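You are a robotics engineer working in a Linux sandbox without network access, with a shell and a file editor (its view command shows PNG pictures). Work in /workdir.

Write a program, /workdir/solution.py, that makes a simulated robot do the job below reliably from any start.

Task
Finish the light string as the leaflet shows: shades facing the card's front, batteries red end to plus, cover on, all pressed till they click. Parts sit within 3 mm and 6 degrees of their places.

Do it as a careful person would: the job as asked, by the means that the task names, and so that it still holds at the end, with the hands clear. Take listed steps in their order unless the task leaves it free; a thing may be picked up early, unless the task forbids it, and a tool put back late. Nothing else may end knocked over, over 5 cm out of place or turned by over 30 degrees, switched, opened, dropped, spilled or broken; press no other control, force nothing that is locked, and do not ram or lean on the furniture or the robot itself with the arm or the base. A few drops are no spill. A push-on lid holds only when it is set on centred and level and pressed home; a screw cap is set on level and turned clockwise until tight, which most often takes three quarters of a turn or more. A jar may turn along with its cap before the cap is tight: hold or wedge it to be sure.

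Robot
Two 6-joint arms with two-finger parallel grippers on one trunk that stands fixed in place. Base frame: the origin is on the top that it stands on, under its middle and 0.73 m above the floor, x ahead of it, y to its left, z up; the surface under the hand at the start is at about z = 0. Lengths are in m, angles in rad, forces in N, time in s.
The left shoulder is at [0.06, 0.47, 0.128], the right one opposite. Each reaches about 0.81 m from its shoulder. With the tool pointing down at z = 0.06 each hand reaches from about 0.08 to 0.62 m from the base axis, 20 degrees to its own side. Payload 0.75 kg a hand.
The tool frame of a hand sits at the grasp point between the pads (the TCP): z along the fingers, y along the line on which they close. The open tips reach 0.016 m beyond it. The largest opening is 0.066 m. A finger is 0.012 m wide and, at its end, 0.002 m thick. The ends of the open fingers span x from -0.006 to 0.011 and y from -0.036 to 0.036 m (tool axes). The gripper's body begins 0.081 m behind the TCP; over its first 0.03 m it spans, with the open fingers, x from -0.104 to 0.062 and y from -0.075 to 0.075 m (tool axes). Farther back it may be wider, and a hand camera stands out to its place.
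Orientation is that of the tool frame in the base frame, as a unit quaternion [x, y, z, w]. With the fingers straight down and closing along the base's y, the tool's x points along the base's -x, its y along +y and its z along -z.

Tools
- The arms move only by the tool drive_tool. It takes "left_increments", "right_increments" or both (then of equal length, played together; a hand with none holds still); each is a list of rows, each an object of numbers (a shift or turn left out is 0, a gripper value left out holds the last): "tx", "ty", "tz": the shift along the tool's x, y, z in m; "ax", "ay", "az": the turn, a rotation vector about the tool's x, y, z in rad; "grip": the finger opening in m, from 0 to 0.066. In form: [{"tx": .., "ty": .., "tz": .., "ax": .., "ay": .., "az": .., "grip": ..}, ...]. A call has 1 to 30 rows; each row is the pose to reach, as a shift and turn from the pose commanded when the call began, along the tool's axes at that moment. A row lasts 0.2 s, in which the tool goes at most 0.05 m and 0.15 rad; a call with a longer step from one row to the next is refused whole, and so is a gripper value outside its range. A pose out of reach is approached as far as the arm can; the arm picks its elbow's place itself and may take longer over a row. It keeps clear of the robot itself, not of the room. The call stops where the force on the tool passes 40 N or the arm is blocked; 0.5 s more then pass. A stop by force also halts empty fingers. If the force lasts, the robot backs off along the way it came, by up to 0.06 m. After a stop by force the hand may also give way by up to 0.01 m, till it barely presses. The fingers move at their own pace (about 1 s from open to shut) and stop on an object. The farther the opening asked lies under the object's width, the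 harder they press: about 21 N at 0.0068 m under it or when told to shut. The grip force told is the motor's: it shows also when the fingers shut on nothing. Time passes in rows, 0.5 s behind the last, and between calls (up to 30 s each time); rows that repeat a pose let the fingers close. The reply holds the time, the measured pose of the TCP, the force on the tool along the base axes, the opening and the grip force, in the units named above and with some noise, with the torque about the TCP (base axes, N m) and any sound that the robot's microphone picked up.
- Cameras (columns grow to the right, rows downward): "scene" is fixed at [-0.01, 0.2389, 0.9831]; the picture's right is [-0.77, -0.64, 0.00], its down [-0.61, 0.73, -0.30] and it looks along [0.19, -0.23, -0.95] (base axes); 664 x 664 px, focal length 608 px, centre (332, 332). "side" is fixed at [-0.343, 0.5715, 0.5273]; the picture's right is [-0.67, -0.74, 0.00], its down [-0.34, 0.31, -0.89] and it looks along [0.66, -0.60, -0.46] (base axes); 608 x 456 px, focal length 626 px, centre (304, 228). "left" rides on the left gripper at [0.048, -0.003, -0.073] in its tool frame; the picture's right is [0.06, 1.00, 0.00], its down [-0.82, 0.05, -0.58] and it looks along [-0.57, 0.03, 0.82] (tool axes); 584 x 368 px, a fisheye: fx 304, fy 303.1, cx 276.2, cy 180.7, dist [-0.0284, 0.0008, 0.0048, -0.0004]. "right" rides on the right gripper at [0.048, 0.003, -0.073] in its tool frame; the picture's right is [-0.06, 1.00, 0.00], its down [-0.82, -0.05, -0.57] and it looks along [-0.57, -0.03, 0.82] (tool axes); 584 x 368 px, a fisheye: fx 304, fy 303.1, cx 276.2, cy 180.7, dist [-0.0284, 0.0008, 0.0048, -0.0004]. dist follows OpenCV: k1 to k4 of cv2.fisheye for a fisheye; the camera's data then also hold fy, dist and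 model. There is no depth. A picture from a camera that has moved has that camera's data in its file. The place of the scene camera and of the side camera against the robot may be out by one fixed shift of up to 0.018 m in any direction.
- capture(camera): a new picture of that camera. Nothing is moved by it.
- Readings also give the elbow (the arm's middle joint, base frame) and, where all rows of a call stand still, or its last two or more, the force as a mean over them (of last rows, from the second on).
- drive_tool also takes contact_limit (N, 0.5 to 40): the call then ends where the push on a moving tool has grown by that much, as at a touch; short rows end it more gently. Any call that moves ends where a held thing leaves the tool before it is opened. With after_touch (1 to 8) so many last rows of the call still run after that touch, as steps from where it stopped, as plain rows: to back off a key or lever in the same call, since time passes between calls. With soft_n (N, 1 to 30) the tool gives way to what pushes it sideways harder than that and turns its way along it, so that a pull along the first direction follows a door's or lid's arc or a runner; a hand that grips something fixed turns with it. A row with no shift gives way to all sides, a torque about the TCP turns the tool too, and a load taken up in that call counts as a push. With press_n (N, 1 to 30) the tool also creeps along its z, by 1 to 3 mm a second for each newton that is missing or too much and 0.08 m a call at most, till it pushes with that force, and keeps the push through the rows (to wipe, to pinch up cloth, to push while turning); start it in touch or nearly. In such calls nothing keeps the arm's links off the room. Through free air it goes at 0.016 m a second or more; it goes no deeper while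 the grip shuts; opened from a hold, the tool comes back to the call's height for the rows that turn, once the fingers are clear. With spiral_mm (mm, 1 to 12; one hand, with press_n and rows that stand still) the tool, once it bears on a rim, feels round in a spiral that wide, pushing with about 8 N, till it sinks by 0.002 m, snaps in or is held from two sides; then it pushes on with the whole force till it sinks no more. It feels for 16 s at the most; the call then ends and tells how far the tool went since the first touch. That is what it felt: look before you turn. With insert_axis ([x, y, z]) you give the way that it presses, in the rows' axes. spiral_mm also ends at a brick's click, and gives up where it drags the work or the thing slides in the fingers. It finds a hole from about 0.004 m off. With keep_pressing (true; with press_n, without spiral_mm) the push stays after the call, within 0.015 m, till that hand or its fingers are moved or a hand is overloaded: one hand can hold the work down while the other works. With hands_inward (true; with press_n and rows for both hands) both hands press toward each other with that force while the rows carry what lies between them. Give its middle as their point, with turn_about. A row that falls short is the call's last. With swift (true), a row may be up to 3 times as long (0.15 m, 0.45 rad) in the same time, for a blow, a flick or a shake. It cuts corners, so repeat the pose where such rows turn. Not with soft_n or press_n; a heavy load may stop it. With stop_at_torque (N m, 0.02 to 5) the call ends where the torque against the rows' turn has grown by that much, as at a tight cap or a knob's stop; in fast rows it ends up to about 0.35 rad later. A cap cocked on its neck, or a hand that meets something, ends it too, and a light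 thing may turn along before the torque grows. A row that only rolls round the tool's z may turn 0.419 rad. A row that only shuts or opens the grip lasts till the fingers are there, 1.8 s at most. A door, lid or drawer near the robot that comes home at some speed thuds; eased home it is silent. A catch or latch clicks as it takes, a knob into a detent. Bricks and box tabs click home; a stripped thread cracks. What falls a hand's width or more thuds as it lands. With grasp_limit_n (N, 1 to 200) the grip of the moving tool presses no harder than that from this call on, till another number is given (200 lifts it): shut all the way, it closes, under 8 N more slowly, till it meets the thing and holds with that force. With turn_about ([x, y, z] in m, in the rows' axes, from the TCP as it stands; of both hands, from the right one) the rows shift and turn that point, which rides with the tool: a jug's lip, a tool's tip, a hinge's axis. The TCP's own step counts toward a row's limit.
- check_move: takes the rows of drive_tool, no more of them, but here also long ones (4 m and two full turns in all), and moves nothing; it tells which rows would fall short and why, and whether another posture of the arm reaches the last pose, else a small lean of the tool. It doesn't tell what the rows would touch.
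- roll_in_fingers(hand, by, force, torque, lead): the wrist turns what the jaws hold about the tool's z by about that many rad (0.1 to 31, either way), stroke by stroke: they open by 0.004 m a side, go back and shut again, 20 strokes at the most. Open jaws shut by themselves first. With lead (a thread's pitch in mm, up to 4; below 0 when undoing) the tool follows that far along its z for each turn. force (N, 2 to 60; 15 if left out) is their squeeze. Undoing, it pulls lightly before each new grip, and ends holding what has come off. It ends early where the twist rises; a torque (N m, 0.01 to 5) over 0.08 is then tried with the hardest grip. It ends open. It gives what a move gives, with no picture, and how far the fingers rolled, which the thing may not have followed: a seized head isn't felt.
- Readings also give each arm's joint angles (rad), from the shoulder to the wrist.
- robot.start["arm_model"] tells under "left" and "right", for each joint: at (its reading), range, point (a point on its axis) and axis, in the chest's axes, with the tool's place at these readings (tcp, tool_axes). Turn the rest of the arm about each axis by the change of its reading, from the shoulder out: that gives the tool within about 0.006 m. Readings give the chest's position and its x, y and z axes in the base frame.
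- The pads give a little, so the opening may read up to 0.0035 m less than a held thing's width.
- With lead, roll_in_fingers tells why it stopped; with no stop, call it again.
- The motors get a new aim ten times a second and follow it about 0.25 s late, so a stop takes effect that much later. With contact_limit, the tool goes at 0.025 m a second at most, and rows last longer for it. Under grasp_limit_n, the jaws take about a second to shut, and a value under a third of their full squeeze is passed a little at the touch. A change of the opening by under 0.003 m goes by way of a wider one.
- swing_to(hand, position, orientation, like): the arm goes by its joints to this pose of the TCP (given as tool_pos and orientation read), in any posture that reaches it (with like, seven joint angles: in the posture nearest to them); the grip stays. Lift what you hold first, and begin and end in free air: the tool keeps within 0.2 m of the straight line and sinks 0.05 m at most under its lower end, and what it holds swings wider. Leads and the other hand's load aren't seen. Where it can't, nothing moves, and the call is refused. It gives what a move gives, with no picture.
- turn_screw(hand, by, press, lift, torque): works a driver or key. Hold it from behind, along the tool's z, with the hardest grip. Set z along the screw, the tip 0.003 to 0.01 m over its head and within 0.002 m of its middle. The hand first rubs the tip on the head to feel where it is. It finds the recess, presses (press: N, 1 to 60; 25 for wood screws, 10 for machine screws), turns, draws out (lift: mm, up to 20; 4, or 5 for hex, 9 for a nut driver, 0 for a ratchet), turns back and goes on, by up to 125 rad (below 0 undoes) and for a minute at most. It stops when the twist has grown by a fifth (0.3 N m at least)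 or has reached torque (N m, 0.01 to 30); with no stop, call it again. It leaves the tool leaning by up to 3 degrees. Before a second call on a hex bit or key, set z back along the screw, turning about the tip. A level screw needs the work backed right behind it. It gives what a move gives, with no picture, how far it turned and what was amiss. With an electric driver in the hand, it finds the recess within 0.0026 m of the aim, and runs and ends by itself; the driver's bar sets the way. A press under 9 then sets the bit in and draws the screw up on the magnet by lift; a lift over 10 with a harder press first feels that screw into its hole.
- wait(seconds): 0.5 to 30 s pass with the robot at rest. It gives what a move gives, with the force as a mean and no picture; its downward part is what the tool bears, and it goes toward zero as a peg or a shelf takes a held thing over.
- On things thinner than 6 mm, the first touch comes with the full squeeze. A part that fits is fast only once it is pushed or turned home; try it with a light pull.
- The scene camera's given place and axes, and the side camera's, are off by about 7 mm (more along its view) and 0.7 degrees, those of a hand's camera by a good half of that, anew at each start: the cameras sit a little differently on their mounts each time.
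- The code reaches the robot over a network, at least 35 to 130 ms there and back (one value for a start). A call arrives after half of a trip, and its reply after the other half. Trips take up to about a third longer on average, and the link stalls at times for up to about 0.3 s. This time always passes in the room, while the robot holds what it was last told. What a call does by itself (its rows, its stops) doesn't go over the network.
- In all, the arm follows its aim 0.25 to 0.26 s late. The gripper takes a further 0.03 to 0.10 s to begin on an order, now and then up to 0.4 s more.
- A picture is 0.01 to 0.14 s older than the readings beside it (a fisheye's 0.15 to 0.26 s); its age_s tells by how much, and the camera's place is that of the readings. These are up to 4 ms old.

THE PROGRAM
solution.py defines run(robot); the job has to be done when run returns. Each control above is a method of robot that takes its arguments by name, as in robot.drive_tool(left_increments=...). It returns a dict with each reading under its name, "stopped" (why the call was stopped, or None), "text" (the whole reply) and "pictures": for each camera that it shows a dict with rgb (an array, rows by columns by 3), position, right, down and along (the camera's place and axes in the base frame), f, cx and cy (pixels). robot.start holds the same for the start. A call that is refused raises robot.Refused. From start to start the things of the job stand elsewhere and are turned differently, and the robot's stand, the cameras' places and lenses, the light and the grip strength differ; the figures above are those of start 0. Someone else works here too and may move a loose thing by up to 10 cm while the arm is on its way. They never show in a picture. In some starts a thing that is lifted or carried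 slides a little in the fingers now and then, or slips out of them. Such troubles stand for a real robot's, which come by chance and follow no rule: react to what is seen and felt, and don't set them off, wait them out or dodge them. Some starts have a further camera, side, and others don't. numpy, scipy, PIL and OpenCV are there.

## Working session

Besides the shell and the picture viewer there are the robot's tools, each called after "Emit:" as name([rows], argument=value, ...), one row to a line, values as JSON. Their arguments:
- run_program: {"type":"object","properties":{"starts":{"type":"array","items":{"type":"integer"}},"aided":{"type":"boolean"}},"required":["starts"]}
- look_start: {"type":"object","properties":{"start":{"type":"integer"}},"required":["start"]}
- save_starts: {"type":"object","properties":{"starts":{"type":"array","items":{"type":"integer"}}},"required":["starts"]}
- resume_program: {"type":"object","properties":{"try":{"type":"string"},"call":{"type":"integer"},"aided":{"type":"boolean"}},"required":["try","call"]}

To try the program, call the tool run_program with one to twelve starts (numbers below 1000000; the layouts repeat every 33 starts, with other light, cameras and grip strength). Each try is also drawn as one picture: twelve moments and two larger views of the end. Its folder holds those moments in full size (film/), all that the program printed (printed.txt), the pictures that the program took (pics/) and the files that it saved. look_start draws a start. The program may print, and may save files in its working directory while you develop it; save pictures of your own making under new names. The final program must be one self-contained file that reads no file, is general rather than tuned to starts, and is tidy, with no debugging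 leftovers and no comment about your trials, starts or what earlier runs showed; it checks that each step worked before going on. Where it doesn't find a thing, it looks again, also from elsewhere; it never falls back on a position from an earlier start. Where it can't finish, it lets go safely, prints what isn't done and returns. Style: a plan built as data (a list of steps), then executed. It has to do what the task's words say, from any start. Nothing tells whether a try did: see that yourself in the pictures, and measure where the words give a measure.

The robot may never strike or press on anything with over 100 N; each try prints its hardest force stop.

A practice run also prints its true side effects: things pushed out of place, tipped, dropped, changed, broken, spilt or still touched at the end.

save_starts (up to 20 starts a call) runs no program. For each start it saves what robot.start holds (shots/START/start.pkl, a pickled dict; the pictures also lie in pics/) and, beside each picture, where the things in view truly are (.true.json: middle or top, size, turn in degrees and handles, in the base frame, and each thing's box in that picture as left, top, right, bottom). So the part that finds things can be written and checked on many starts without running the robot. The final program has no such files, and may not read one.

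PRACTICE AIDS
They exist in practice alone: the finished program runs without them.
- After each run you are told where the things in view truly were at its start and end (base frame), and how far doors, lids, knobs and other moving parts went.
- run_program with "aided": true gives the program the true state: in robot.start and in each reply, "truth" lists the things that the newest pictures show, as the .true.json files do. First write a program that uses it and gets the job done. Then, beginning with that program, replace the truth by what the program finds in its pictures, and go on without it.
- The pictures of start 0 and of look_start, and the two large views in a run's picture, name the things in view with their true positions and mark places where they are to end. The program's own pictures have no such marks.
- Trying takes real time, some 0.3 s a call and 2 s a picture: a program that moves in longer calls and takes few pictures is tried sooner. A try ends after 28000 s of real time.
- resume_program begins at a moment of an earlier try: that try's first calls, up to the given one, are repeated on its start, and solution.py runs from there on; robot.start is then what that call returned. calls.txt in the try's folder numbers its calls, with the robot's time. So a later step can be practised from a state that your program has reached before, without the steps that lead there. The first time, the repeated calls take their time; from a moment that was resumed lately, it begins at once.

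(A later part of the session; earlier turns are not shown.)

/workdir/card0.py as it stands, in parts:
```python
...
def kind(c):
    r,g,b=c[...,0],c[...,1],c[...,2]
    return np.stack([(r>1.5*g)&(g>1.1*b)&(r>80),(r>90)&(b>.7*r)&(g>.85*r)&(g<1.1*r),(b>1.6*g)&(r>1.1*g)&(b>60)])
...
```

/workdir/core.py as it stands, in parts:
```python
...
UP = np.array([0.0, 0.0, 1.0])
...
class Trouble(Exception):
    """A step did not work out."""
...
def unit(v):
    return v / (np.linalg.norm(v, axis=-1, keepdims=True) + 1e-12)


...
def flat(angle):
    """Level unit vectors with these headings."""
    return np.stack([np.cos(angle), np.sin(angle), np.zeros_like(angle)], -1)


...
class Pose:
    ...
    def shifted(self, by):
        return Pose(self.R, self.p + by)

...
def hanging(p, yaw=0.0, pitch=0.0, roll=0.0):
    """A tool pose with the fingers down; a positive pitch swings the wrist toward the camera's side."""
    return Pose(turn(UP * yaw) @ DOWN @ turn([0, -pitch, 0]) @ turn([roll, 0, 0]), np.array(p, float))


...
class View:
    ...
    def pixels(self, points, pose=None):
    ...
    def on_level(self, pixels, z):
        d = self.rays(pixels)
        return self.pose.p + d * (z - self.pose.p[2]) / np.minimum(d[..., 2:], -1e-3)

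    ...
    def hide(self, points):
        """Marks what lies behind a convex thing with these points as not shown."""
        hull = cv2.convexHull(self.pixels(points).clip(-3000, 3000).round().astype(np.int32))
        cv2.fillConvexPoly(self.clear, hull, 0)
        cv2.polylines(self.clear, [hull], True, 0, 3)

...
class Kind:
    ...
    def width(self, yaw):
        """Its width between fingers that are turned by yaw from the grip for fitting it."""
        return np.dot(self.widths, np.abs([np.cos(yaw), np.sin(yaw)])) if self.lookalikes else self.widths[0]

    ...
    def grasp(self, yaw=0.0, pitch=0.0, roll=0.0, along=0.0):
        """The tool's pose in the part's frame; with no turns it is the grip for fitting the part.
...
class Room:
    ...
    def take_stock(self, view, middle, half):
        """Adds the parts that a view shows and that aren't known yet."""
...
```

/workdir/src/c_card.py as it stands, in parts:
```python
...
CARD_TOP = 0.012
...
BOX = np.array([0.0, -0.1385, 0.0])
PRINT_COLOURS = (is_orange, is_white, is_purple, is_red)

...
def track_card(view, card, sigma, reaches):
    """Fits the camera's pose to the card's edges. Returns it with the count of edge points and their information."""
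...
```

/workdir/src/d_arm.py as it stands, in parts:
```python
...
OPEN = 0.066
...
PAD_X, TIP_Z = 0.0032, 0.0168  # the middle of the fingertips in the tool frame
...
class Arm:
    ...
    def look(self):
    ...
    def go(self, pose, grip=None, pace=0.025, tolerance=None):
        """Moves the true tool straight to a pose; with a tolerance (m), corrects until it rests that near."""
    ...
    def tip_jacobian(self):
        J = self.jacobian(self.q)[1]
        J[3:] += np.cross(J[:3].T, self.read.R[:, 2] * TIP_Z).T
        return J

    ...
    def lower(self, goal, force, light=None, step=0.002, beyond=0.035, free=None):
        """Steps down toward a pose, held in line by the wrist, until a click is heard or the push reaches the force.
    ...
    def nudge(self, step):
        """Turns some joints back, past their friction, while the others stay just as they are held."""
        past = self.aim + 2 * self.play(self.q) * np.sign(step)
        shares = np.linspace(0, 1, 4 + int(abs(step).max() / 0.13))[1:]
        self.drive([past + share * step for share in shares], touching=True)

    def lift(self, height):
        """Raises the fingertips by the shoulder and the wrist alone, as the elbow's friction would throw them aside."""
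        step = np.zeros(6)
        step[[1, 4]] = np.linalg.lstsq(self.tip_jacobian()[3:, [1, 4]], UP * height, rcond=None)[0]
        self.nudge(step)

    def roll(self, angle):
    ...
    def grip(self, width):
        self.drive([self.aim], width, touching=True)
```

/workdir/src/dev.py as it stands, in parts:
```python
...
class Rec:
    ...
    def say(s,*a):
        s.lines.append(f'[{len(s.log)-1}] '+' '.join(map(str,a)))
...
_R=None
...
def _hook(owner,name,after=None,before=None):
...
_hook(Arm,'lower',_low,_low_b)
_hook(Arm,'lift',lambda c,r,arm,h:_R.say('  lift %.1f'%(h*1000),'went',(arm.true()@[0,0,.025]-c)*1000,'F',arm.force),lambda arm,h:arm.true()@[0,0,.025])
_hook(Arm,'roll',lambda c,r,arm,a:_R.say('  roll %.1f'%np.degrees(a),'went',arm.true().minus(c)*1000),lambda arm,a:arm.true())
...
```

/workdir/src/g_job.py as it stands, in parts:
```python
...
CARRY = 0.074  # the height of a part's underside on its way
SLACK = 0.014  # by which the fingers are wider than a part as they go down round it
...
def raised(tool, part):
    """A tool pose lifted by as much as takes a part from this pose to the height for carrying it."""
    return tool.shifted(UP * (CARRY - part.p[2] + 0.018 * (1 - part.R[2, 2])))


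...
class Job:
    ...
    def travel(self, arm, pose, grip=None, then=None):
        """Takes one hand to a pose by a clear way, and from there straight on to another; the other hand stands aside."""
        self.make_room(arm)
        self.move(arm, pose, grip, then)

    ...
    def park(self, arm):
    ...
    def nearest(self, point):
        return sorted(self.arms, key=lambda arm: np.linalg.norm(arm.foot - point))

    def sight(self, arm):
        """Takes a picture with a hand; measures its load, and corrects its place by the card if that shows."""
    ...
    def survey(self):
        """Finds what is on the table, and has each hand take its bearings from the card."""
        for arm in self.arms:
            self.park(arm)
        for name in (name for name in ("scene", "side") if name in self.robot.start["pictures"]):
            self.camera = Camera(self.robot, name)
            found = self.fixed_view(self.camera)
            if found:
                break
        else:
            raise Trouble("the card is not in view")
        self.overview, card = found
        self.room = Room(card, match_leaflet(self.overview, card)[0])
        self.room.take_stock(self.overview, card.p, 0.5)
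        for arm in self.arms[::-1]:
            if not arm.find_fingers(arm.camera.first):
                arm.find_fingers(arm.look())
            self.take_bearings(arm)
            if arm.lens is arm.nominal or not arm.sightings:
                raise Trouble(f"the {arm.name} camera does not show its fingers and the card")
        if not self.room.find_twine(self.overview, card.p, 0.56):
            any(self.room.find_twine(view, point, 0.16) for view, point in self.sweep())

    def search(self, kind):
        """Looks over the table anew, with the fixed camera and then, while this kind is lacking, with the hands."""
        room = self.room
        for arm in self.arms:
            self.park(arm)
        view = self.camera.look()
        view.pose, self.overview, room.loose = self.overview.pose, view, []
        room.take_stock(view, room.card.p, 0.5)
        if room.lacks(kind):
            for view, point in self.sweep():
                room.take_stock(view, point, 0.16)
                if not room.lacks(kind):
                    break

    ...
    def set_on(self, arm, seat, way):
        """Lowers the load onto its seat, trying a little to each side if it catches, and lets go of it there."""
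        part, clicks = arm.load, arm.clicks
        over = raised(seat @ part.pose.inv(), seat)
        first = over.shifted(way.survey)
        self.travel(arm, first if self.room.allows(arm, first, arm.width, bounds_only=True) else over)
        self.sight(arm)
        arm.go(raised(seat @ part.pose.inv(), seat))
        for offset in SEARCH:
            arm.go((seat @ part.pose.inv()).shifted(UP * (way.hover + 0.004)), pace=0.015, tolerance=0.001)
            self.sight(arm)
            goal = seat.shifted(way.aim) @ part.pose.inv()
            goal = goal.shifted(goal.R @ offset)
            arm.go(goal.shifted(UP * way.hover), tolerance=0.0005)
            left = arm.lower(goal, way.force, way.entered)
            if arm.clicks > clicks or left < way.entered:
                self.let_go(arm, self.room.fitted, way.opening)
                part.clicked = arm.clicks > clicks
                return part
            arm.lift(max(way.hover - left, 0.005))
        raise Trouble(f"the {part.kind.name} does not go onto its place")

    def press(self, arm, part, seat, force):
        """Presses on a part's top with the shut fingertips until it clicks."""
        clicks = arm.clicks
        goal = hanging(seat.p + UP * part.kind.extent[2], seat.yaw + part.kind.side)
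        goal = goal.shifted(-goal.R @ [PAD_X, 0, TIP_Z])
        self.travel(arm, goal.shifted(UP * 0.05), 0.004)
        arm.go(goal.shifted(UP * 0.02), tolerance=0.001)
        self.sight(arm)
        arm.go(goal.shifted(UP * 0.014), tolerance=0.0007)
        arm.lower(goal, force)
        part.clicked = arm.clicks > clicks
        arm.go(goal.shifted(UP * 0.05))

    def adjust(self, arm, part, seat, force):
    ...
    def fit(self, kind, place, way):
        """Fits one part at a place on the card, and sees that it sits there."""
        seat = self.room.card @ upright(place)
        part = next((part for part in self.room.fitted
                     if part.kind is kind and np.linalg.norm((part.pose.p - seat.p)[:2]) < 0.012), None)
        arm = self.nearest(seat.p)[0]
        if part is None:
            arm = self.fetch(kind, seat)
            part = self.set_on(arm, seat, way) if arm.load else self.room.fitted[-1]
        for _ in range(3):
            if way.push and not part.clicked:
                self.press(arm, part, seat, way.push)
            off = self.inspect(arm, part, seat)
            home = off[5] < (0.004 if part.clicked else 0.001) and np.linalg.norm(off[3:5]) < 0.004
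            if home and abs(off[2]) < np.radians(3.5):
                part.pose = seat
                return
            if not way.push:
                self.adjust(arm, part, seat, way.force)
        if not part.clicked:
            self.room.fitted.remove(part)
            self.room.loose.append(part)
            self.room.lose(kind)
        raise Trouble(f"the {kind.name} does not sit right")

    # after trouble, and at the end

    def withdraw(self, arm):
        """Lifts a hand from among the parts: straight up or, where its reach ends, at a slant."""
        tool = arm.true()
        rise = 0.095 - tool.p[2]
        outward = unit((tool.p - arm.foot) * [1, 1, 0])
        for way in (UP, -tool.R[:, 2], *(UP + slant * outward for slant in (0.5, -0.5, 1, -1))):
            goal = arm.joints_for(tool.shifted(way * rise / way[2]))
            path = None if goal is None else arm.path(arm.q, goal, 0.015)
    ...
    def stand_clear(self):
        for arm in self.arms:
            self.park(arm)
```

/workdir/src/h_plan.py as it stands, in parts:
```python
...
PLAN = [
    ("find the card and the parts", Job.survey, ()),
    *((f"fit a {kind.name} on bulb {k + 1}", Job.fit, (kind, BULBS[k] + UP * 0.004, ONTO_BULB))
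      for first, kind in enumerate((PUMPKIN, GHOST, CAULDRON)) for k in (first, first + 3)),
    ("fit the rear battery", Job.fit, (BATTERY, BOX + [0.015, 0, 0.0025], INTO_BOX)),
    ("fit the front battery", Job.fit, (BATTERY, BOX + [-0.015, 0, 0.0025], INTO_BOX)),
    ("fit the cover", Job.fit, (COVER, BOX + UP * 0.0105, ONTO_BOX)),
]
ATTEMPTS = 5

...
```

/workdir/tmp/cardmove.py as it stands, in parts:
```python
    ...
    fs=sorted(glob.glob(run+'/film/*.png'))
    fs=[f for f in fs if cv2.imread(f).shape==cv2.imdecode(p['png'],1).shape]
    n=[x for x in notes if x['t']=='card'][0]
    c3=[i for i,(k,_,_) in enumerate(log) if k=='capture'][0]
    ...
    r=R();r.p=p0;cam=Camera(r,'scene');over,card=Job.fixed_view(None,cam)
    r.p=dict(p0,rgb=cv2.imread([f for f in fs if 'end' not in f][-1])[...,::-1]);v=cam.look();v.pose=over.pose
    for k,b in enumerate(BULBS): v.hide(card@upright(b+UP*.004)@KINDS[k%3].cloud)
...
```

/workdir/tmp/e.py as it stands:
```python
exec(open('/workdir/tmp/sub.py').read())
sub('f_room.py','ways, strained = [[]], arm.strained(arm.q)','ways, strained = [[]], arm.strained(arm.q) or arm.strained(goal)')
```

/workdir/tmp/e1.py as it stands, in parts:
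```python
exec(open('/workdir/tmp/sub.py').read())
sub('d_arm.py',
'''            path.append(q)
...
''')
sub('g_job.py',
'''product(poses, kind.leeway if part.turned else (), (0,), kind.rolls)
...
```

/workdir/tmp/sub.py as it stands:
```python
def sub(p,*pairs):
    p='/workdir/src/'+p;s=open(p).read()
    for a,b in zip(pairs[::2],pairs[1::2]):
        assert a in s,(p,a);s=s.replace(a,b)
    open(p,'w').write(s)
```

```bash
cd /workdir && python3 - <<'E'
s=open('tmp/cardmove.py').read()
s=s.replace("    fs=[f for f in fs if cv2.imread(f).shape==cv2.imdecode(p['png'],1).shape]\n","")
s=s.replace("r.p=dict(p0,rgb=cv2.imread([f for f in fs if 'end' not in f][-1])[...,::-1])","""im=cv2.imread(fs[-1])[...,::-1];h,w=p0['rgb'].shape[:2];k=min(400/h,640/w);H,W=round(h*k),round(w*k);im=im[(400-H)//2:(400-H)//2+H,(640-W)//2:(640-W)//2+W]
    r.p=dict(p0,rgb=cv2.resize(im,(w,h),interpolation=cv2.INTER_CUBIC))""")
open('tmp/cardmove.py','w').write(s)
E
python3 tmp/cardmove.py 029 030 028 016_start16 026_start16
```

```text
s/016_start16 594 99 [ 7.6  0.3  9.2  5.4 19.6 -0.2 21.4  2.9] max 21.4
s/026_start16 594 95 [ -0.1 -14.1   0.2 -11.4   9.2 -15.3  10.2 -12.7] max 15.3
028_start2021 912 248 [ 0.1 -0.6 -0.2 -0.5  0.7 -0.5  0.5 -0.3] max 0.7
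028_start2024 591 201 [ 0.3 -0.5  0.2 -0.8  0.  -0.5 -0.1 -0.5] max 0.8
028_start2025 520 8 [ 0.8 -0.8  0.8 -0.9 -0.1 -0.9 -0.4 -1. ] max 1.0
028_start2026 683 220 [ 0.2 -0.7  0.4 -0.5  0.5 -0.6  0.7 -0.5] max 0.7
028_start2027 525 22 [0.6 0.8 0.6 0.6 0.2 0.4 0.2 0.4] max 0.8
028_start2028 662 224 [-0.   0.8 -0.2  0.4 -0.4  0.9 -0.4  0.5] max 0.9
028_start2029 610 216 [-0.   0.2  0.3  0.6  0.4  0.3  0.9  0.1] max 0.9
028_start2030 567 230 [-0.3 -0.3  0.3 -0.3 -0.  -0.6  0.5 -1.2] max 1.2
028_start2031 749 247 [-0.4 -1.1 -0.5 -1.  -0.6 -0.7 -0.6 -0.7] max 1.1
028_start2032 571 91 [ 0.8  0.7  0.4  0.  -0.9  0.9 -1.3  0.5] max 1.3
028_start2033 737 278 [-0.7 -0.4 -0.3 -0.5 -0.8 -0.6 -0.4 -1.1] max 1.1
028_start2034 742 266 [ 0.5  0.   0.5 -0.   0.7  0.1  0.7  0. ] max 0.7
029_start2028 662 229 [ 4.4  0.9  4.9 -0.2 -0.6  1.4 -0.6  0.2] max 4.9
029_start2029 610 233 [ 4.5  1.5  5.4  0.5 -0.2  0.4  0.7 -1.4] max 5.4
029_start2035 675 227 [ 0.5 -0.4  0.9 -0.4  0.2 -0.6  0.5 -0.9] max 0.9
029_start2036 691 238 [-0.3  0.  -0.2 -0.  -0.6  0.1 -0.4 -0.2] max 0.6
029_start2037 549 55 [-0.1  0.6 -0.2  0.5 -0.4  0.5 -0.3  0.4] max 0.6
029_start2038 544 86 [-0.2  0.1 -0.7 -0.1 -0.3 -0.2 -0.9  0.1] max 0.9
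029_start2039 644 209 [ 0.7 -0.5  0.6 -0.7  0.7 -0.3  0.7 -0.5] max 0.7
029_start2040 595 185 [-0.  -0.2  0.4  0.2  0.4 -0.2  0.9 -0.2] max 0.9
029_start2041 610 169 [ 0.6 -0.5  0.6 -0.4  0.7 -0.5  0.8 -0.5] max 0.8
029_start2042 912 259 [-0.2 -0.5 -0.4 -0.7 -0.2 -0.4 -0.2 -0.5] max 0.7
029_start2043 674 278 [ 0.2 -0.5  0.2 -0.6  0.3 -0.3 -0.4 -0.2] max 0.6
029_start2044 318 85 [ 0.7 -1.   1.6 -0.5 -1.1 -0.  -0.8 -0.5] max 1.6
030_start2002 615 248 [ 0.4  0.1  0.5 -0.1 -0.7  0.3 -0.5 -0.2] max 0.7
030_start2014 618 206 [ 0.5 -0.5  0.8 -0.4  0.5 -0.8  0.8 -1. ] max 1.0
030_start2015 823 234 [0.4 0.5 0.4 0.4 0.1 0.3 0.2 0.1] max 0.5
030_start2025 520 9 [-0.7 -0.9 -0.4 -0.7  0.  -1.8  0.5 -1.7] max 1.8
030_start2028 662 214 [ 0.2  0.3  0.  -0.  -0.6  0.6 -0.6  0.1] max 0.6
030_start2029 610 201 [-0.3 -0.2 -0.  -0.1 -0.8 -0.1 -0.4 -0.5] max 0.8
030_start2041 610 174 [-0.4 -0.7 -0.5 -0.9 -0.6 -0.8 -0.6 -0.8] max 0.9
030_start2042 912 257 [ 0.  -0.4 -0.2 -0.8 -0.6 -0.3 -0.6 -0.6] max 0.8
```

```bash
cd /workdir && python3 - <<'E'
exec(open('/workdir/tmp/sub.py').read())
sub('c_card.py','''PRINT_COLOURS =''','''CARD_ENDS = np.array([[0.035, 0.168, 0.0], [-0.047, -0.176, 0.0]])  # a bare spot at each end
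PRINT_COLOURS =''')
sub('d_arm.py','''    def lift(self, height):
        """Raises the fingertips by the shoulder and the wrist alone, as the elbow's friction would throw them aside."""
        step = np.zeros(6)
        step[[1, 4]] = np.linalg.lstsq(self.tip_jacobian()[3:, [1, 4]], UP * height, rcond=None)[0]
        self.nudge(step)
''','''    def budge(self, shift):
        """Shifts the fingertips a little, either up or level, without the elbow, whose friction throws them aside."""
        joints, step = [1, 4] if shift[2] > 0.001 else [3, 4], np.zeros(6)
        step[joints] = np.linalg.lstsq(self.tip_jacobian()[3:, joints], shift, rcond=None)[0]
        self.nudge(step)
''')
sub('dev.py',"_hook(Arm,'lift',lambda c,r,arm,h:_R.say('  lift %.1f'%(h*1000),","_hook(Job,'card_shifts',lambda c,r,job:_R.say('CARD SHIFTS',r.ravel()*1000))\n_hook(Arm,'budge',lambda c,r,arm,h:_R.say('  lift',h*1000,")
sub('g_job.py','arm.lift(max(way.hover - left, 0.005))','arm.budge(UP * max(way.hover - left, 0.005))',
'''        room = self.room
        for arm in self.arms:
            self.park(arm)
        view = self.camera.look()
        view.pose, self.overview, room.loose = self.overview.pose, view, []
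        room.take_stock(view, room.card.p, 0.5)
''','''        room = self.room
        self.overview, room.loose = self.look_over(), []
        room.take_stock(self.overview, room.card.p, 0.5)
''',
'''    def search(self, kind):''','''    def look_over(self):
        """A new view of the fixed camera, with the hands out of its way."""
        self.stand_clear()
        view = self.camera.look()
        view.pose = self.overview.pose
        return view

    def search(self, kind):''',
'''        for arm in self.arms:
            self.park(arm)
        for name in (name''','''        self.stand_clear()
        for name in (name''',
'''    def press(self, arm, part, seat, force):
        """Presses on a part's top with the shut fingertips until it clicks."""
        clicks = arm.clicks
        goal = hanging(seat.p + UP * part.kind.extent[2], seat.yaw + part.kind.side)
        goal = goal.shifted(-goal.R @ [PAD_X, 0, TIP_Z])
        self.travel(arm, goal.shifted(UP * 0.05), 0.004)
        arm.go(goal.shifted(UP * 0.02), tolerance=0.001)
        self.sight(arm)
        arm.go(goal.shifted(UP * 0.014), tolerance=0.0007)
        arm.lower(goal, force)
        part.clicked = arm.clicks > clicks
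        arm.go(goal.shifted(UP * 0.05))
''','''    def press(self, arm, point, yaw, force, slide=None):
        """Presses on a point with the shut fingertips, and may slide it along. Returns whether something clicked."""
        clicks, goal = arm.clicks, hanging(point, yaw)
        goal = goal.shifted(-goal.R @ [PAD_X, 0, TIP_Z])
        above = goal.shifted(UP * (CARRY + TIP_Z - goal.p[2]))
        self.travel(arm, above, 0.004)
        arm.go(goal.shifted(UP * 0.02), tolerance=0.001)
        self.sight(arm)
        arm.go(goal.shifted(UP * 0.014), tolerance=0.0007)
        arm.lower(goal, force)
        if slide is not None:
            arm.budge(slide)
        arm.go(above)
        return arm.clicks > clicks
''',
'''                self.press(arm, part, seat, way.push)
''','''                part.clicked = self.press(arm, seat.p + UP * kind.extent[2], seat.yaw + kind.side, way.push)
''',
'''    # after trouble, and at the end
''','''    def card_shifts(self):
        """How far the card's ends lie from where they were at first."""
        view, ends = self.look_over(), self.room.card @ CARD_ENDS
        for part in self.room.fitted:
            view.hide(part.pose @ part.kind.cloud)
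        pose, count, _ = track_card(view, self.room.card, [0.03] * 6, (8, 4, 2, 2))
        if count < 40:
            raise Trouble("the card is not in view")
        return view.on_level(view.pixels(ends, pose), CARD_TOP) - ends

    def seat_card(self):
        """Sees that the card lies in its holder; an end that has got onto the rim is slid back."""
        for _ in range(4):
            shift, end = max(zip(self.card_shifts(), CARD_ENDS), key=lambda pair: np.linalg.norm(pair[0]))
            if np.linalg.norm(shift) < 0.0023:
                return
            point = self.room.card @ end
            back = -unit(shift) * min(np.linalg.norm(shift) + 0.002, 0.012)
            self.press(self.nearest(point)[0], point, self.room.card.yaw, 6, back)
        raise Trouble("the card does not lie in its holder")

    # after trouble, and at the end
''')
sub('h_plan.py','''ONTO_BOX)),
]''','''ONTO_BOX)),
    ("see that the card lies in its holder", Job.seat_card, ()),
]''')
E
cat > exp/cardlift.py <<'E'
_rng=np.random.default_rng()
def _displace(job,k):
    part=job.room.fitted[k];seat=part.pose;arm=job.nearest(seat.p)[0]
    tool=seat@part.kind.grasp()
    job.travel(arm,raised(tool,seat),OPEN,then=tool.shifted(UP*.045));job.sight(arm)
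    arm.go(tool.shifted(UP*.04),part.kind.width(0)+SLACK,tolerance=.001);arm.go(tool,pace=.015,tolerance=.0007);arm.grip(0)
    d=_rng.uniform(.003,.007)*flat(_rng.uniform(0,6.28));_R.say('DISPLACE',k,d*1000)
    arm.budge(UP*.007);arm.go(tool.shifted(UP*.007+d),tolerance=.001);arm.budge(UP*.0011);arm.go(tool.shifted(UP*.003+d))
    arm.grip(part.kind.width(0)+SLACK+.006);arm.go(raised(tool,seat))
_seat=PLAN[-1]
PLAN[:]=[PLAN[0],PLAN[1],PLAN[6],_seat]+[s for k in(0,1,0,1,0,1) for s in(('displace',_displace,(k,)),_seat)]
ATTEMPTS=2
E
./build.sh exp/cardlift.py; grep -n "CARRY" src/*.py | head
```

```text
src/g_job.py:3:CARRY = 0.074  # the height of a part's underside on its way
src/g_job.py:18:    return tool.shifted(UP * (CARRY - part.p[2] + 0.018 * (1 - part.R[2, 2])))
src/g_job.py:514:        above = goal.shifted(UP * (CARRY + TIP_Z - goal.p[2]))
```

```bash
cd /workdir; ls; cat exp/cardlift.py; wc -l src/*.py; cat build.sh
```

```text
build.sh
card0.py
core.py
exp
explore_lib.py
keep
pics
runs
shots
solution.py
src
start0
tmp
vis0.py
_rng=np.random.default_rng()
def _displace(job,k):
    part=job.room.fitted[k];seat=part.pose;arm=job.nearest(seat.p)[0]
    tool=seat@part.kind.grasp()
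    job.travel(arm,raised(tool,seat),OPEN,then=tool.shifted(UP*.045));job.sight(arm)
    arm.go(tool.shifted(UP*.04),part.kind.width(0)+SLACK,tolerance=.001);arm.go(tool,pace=.015,tolerance=.0007);arm.grip(0)
    d=_rng.uniform(.003,.007)*flat(_rng.uniform(0,6.28));_R.say('DISPLACE',k,d*1000)
    arm.budge(UP*.007);arm.go(tool.shifted(UP*.007+d),tolerance=.001);arm.budge(UP*.0011);arm.go(tool.shifted(UP*.003+d))
    arm.grip(part.kind.width(0)+SLACK+.006);arm.go(raised(tool,seat))
_seat=PLAN[-1]
PLAN[:]=[PLAN[0],PLAN[1],PLAN[6],_seat]+[s for k in(0,1,0,1,0,1) for s in(('displace',_displace,(k,)),_seat)]
ATTEMPTS=2
   104 src/a_geom.py
   175 src/b_view.py
    66 src/c_card.py
   328 src/d_arm.py
    86 src/dev.py
   293 src/e_parts.py
   213 src/f_room.py
   644 src/g_job.py
    54 src/h_plan.py
  1963 total
#!/bin/bash
cd /workdir; cat src/[a-z]_*.py > core.py
if [ -n "$1" ]; then cat core.py src/dev.py $1 > solution.py; else cp core.py solution.py; fi
python3 -c "import ast;ast.parse(open('/workdir/solution.py').read())"
```

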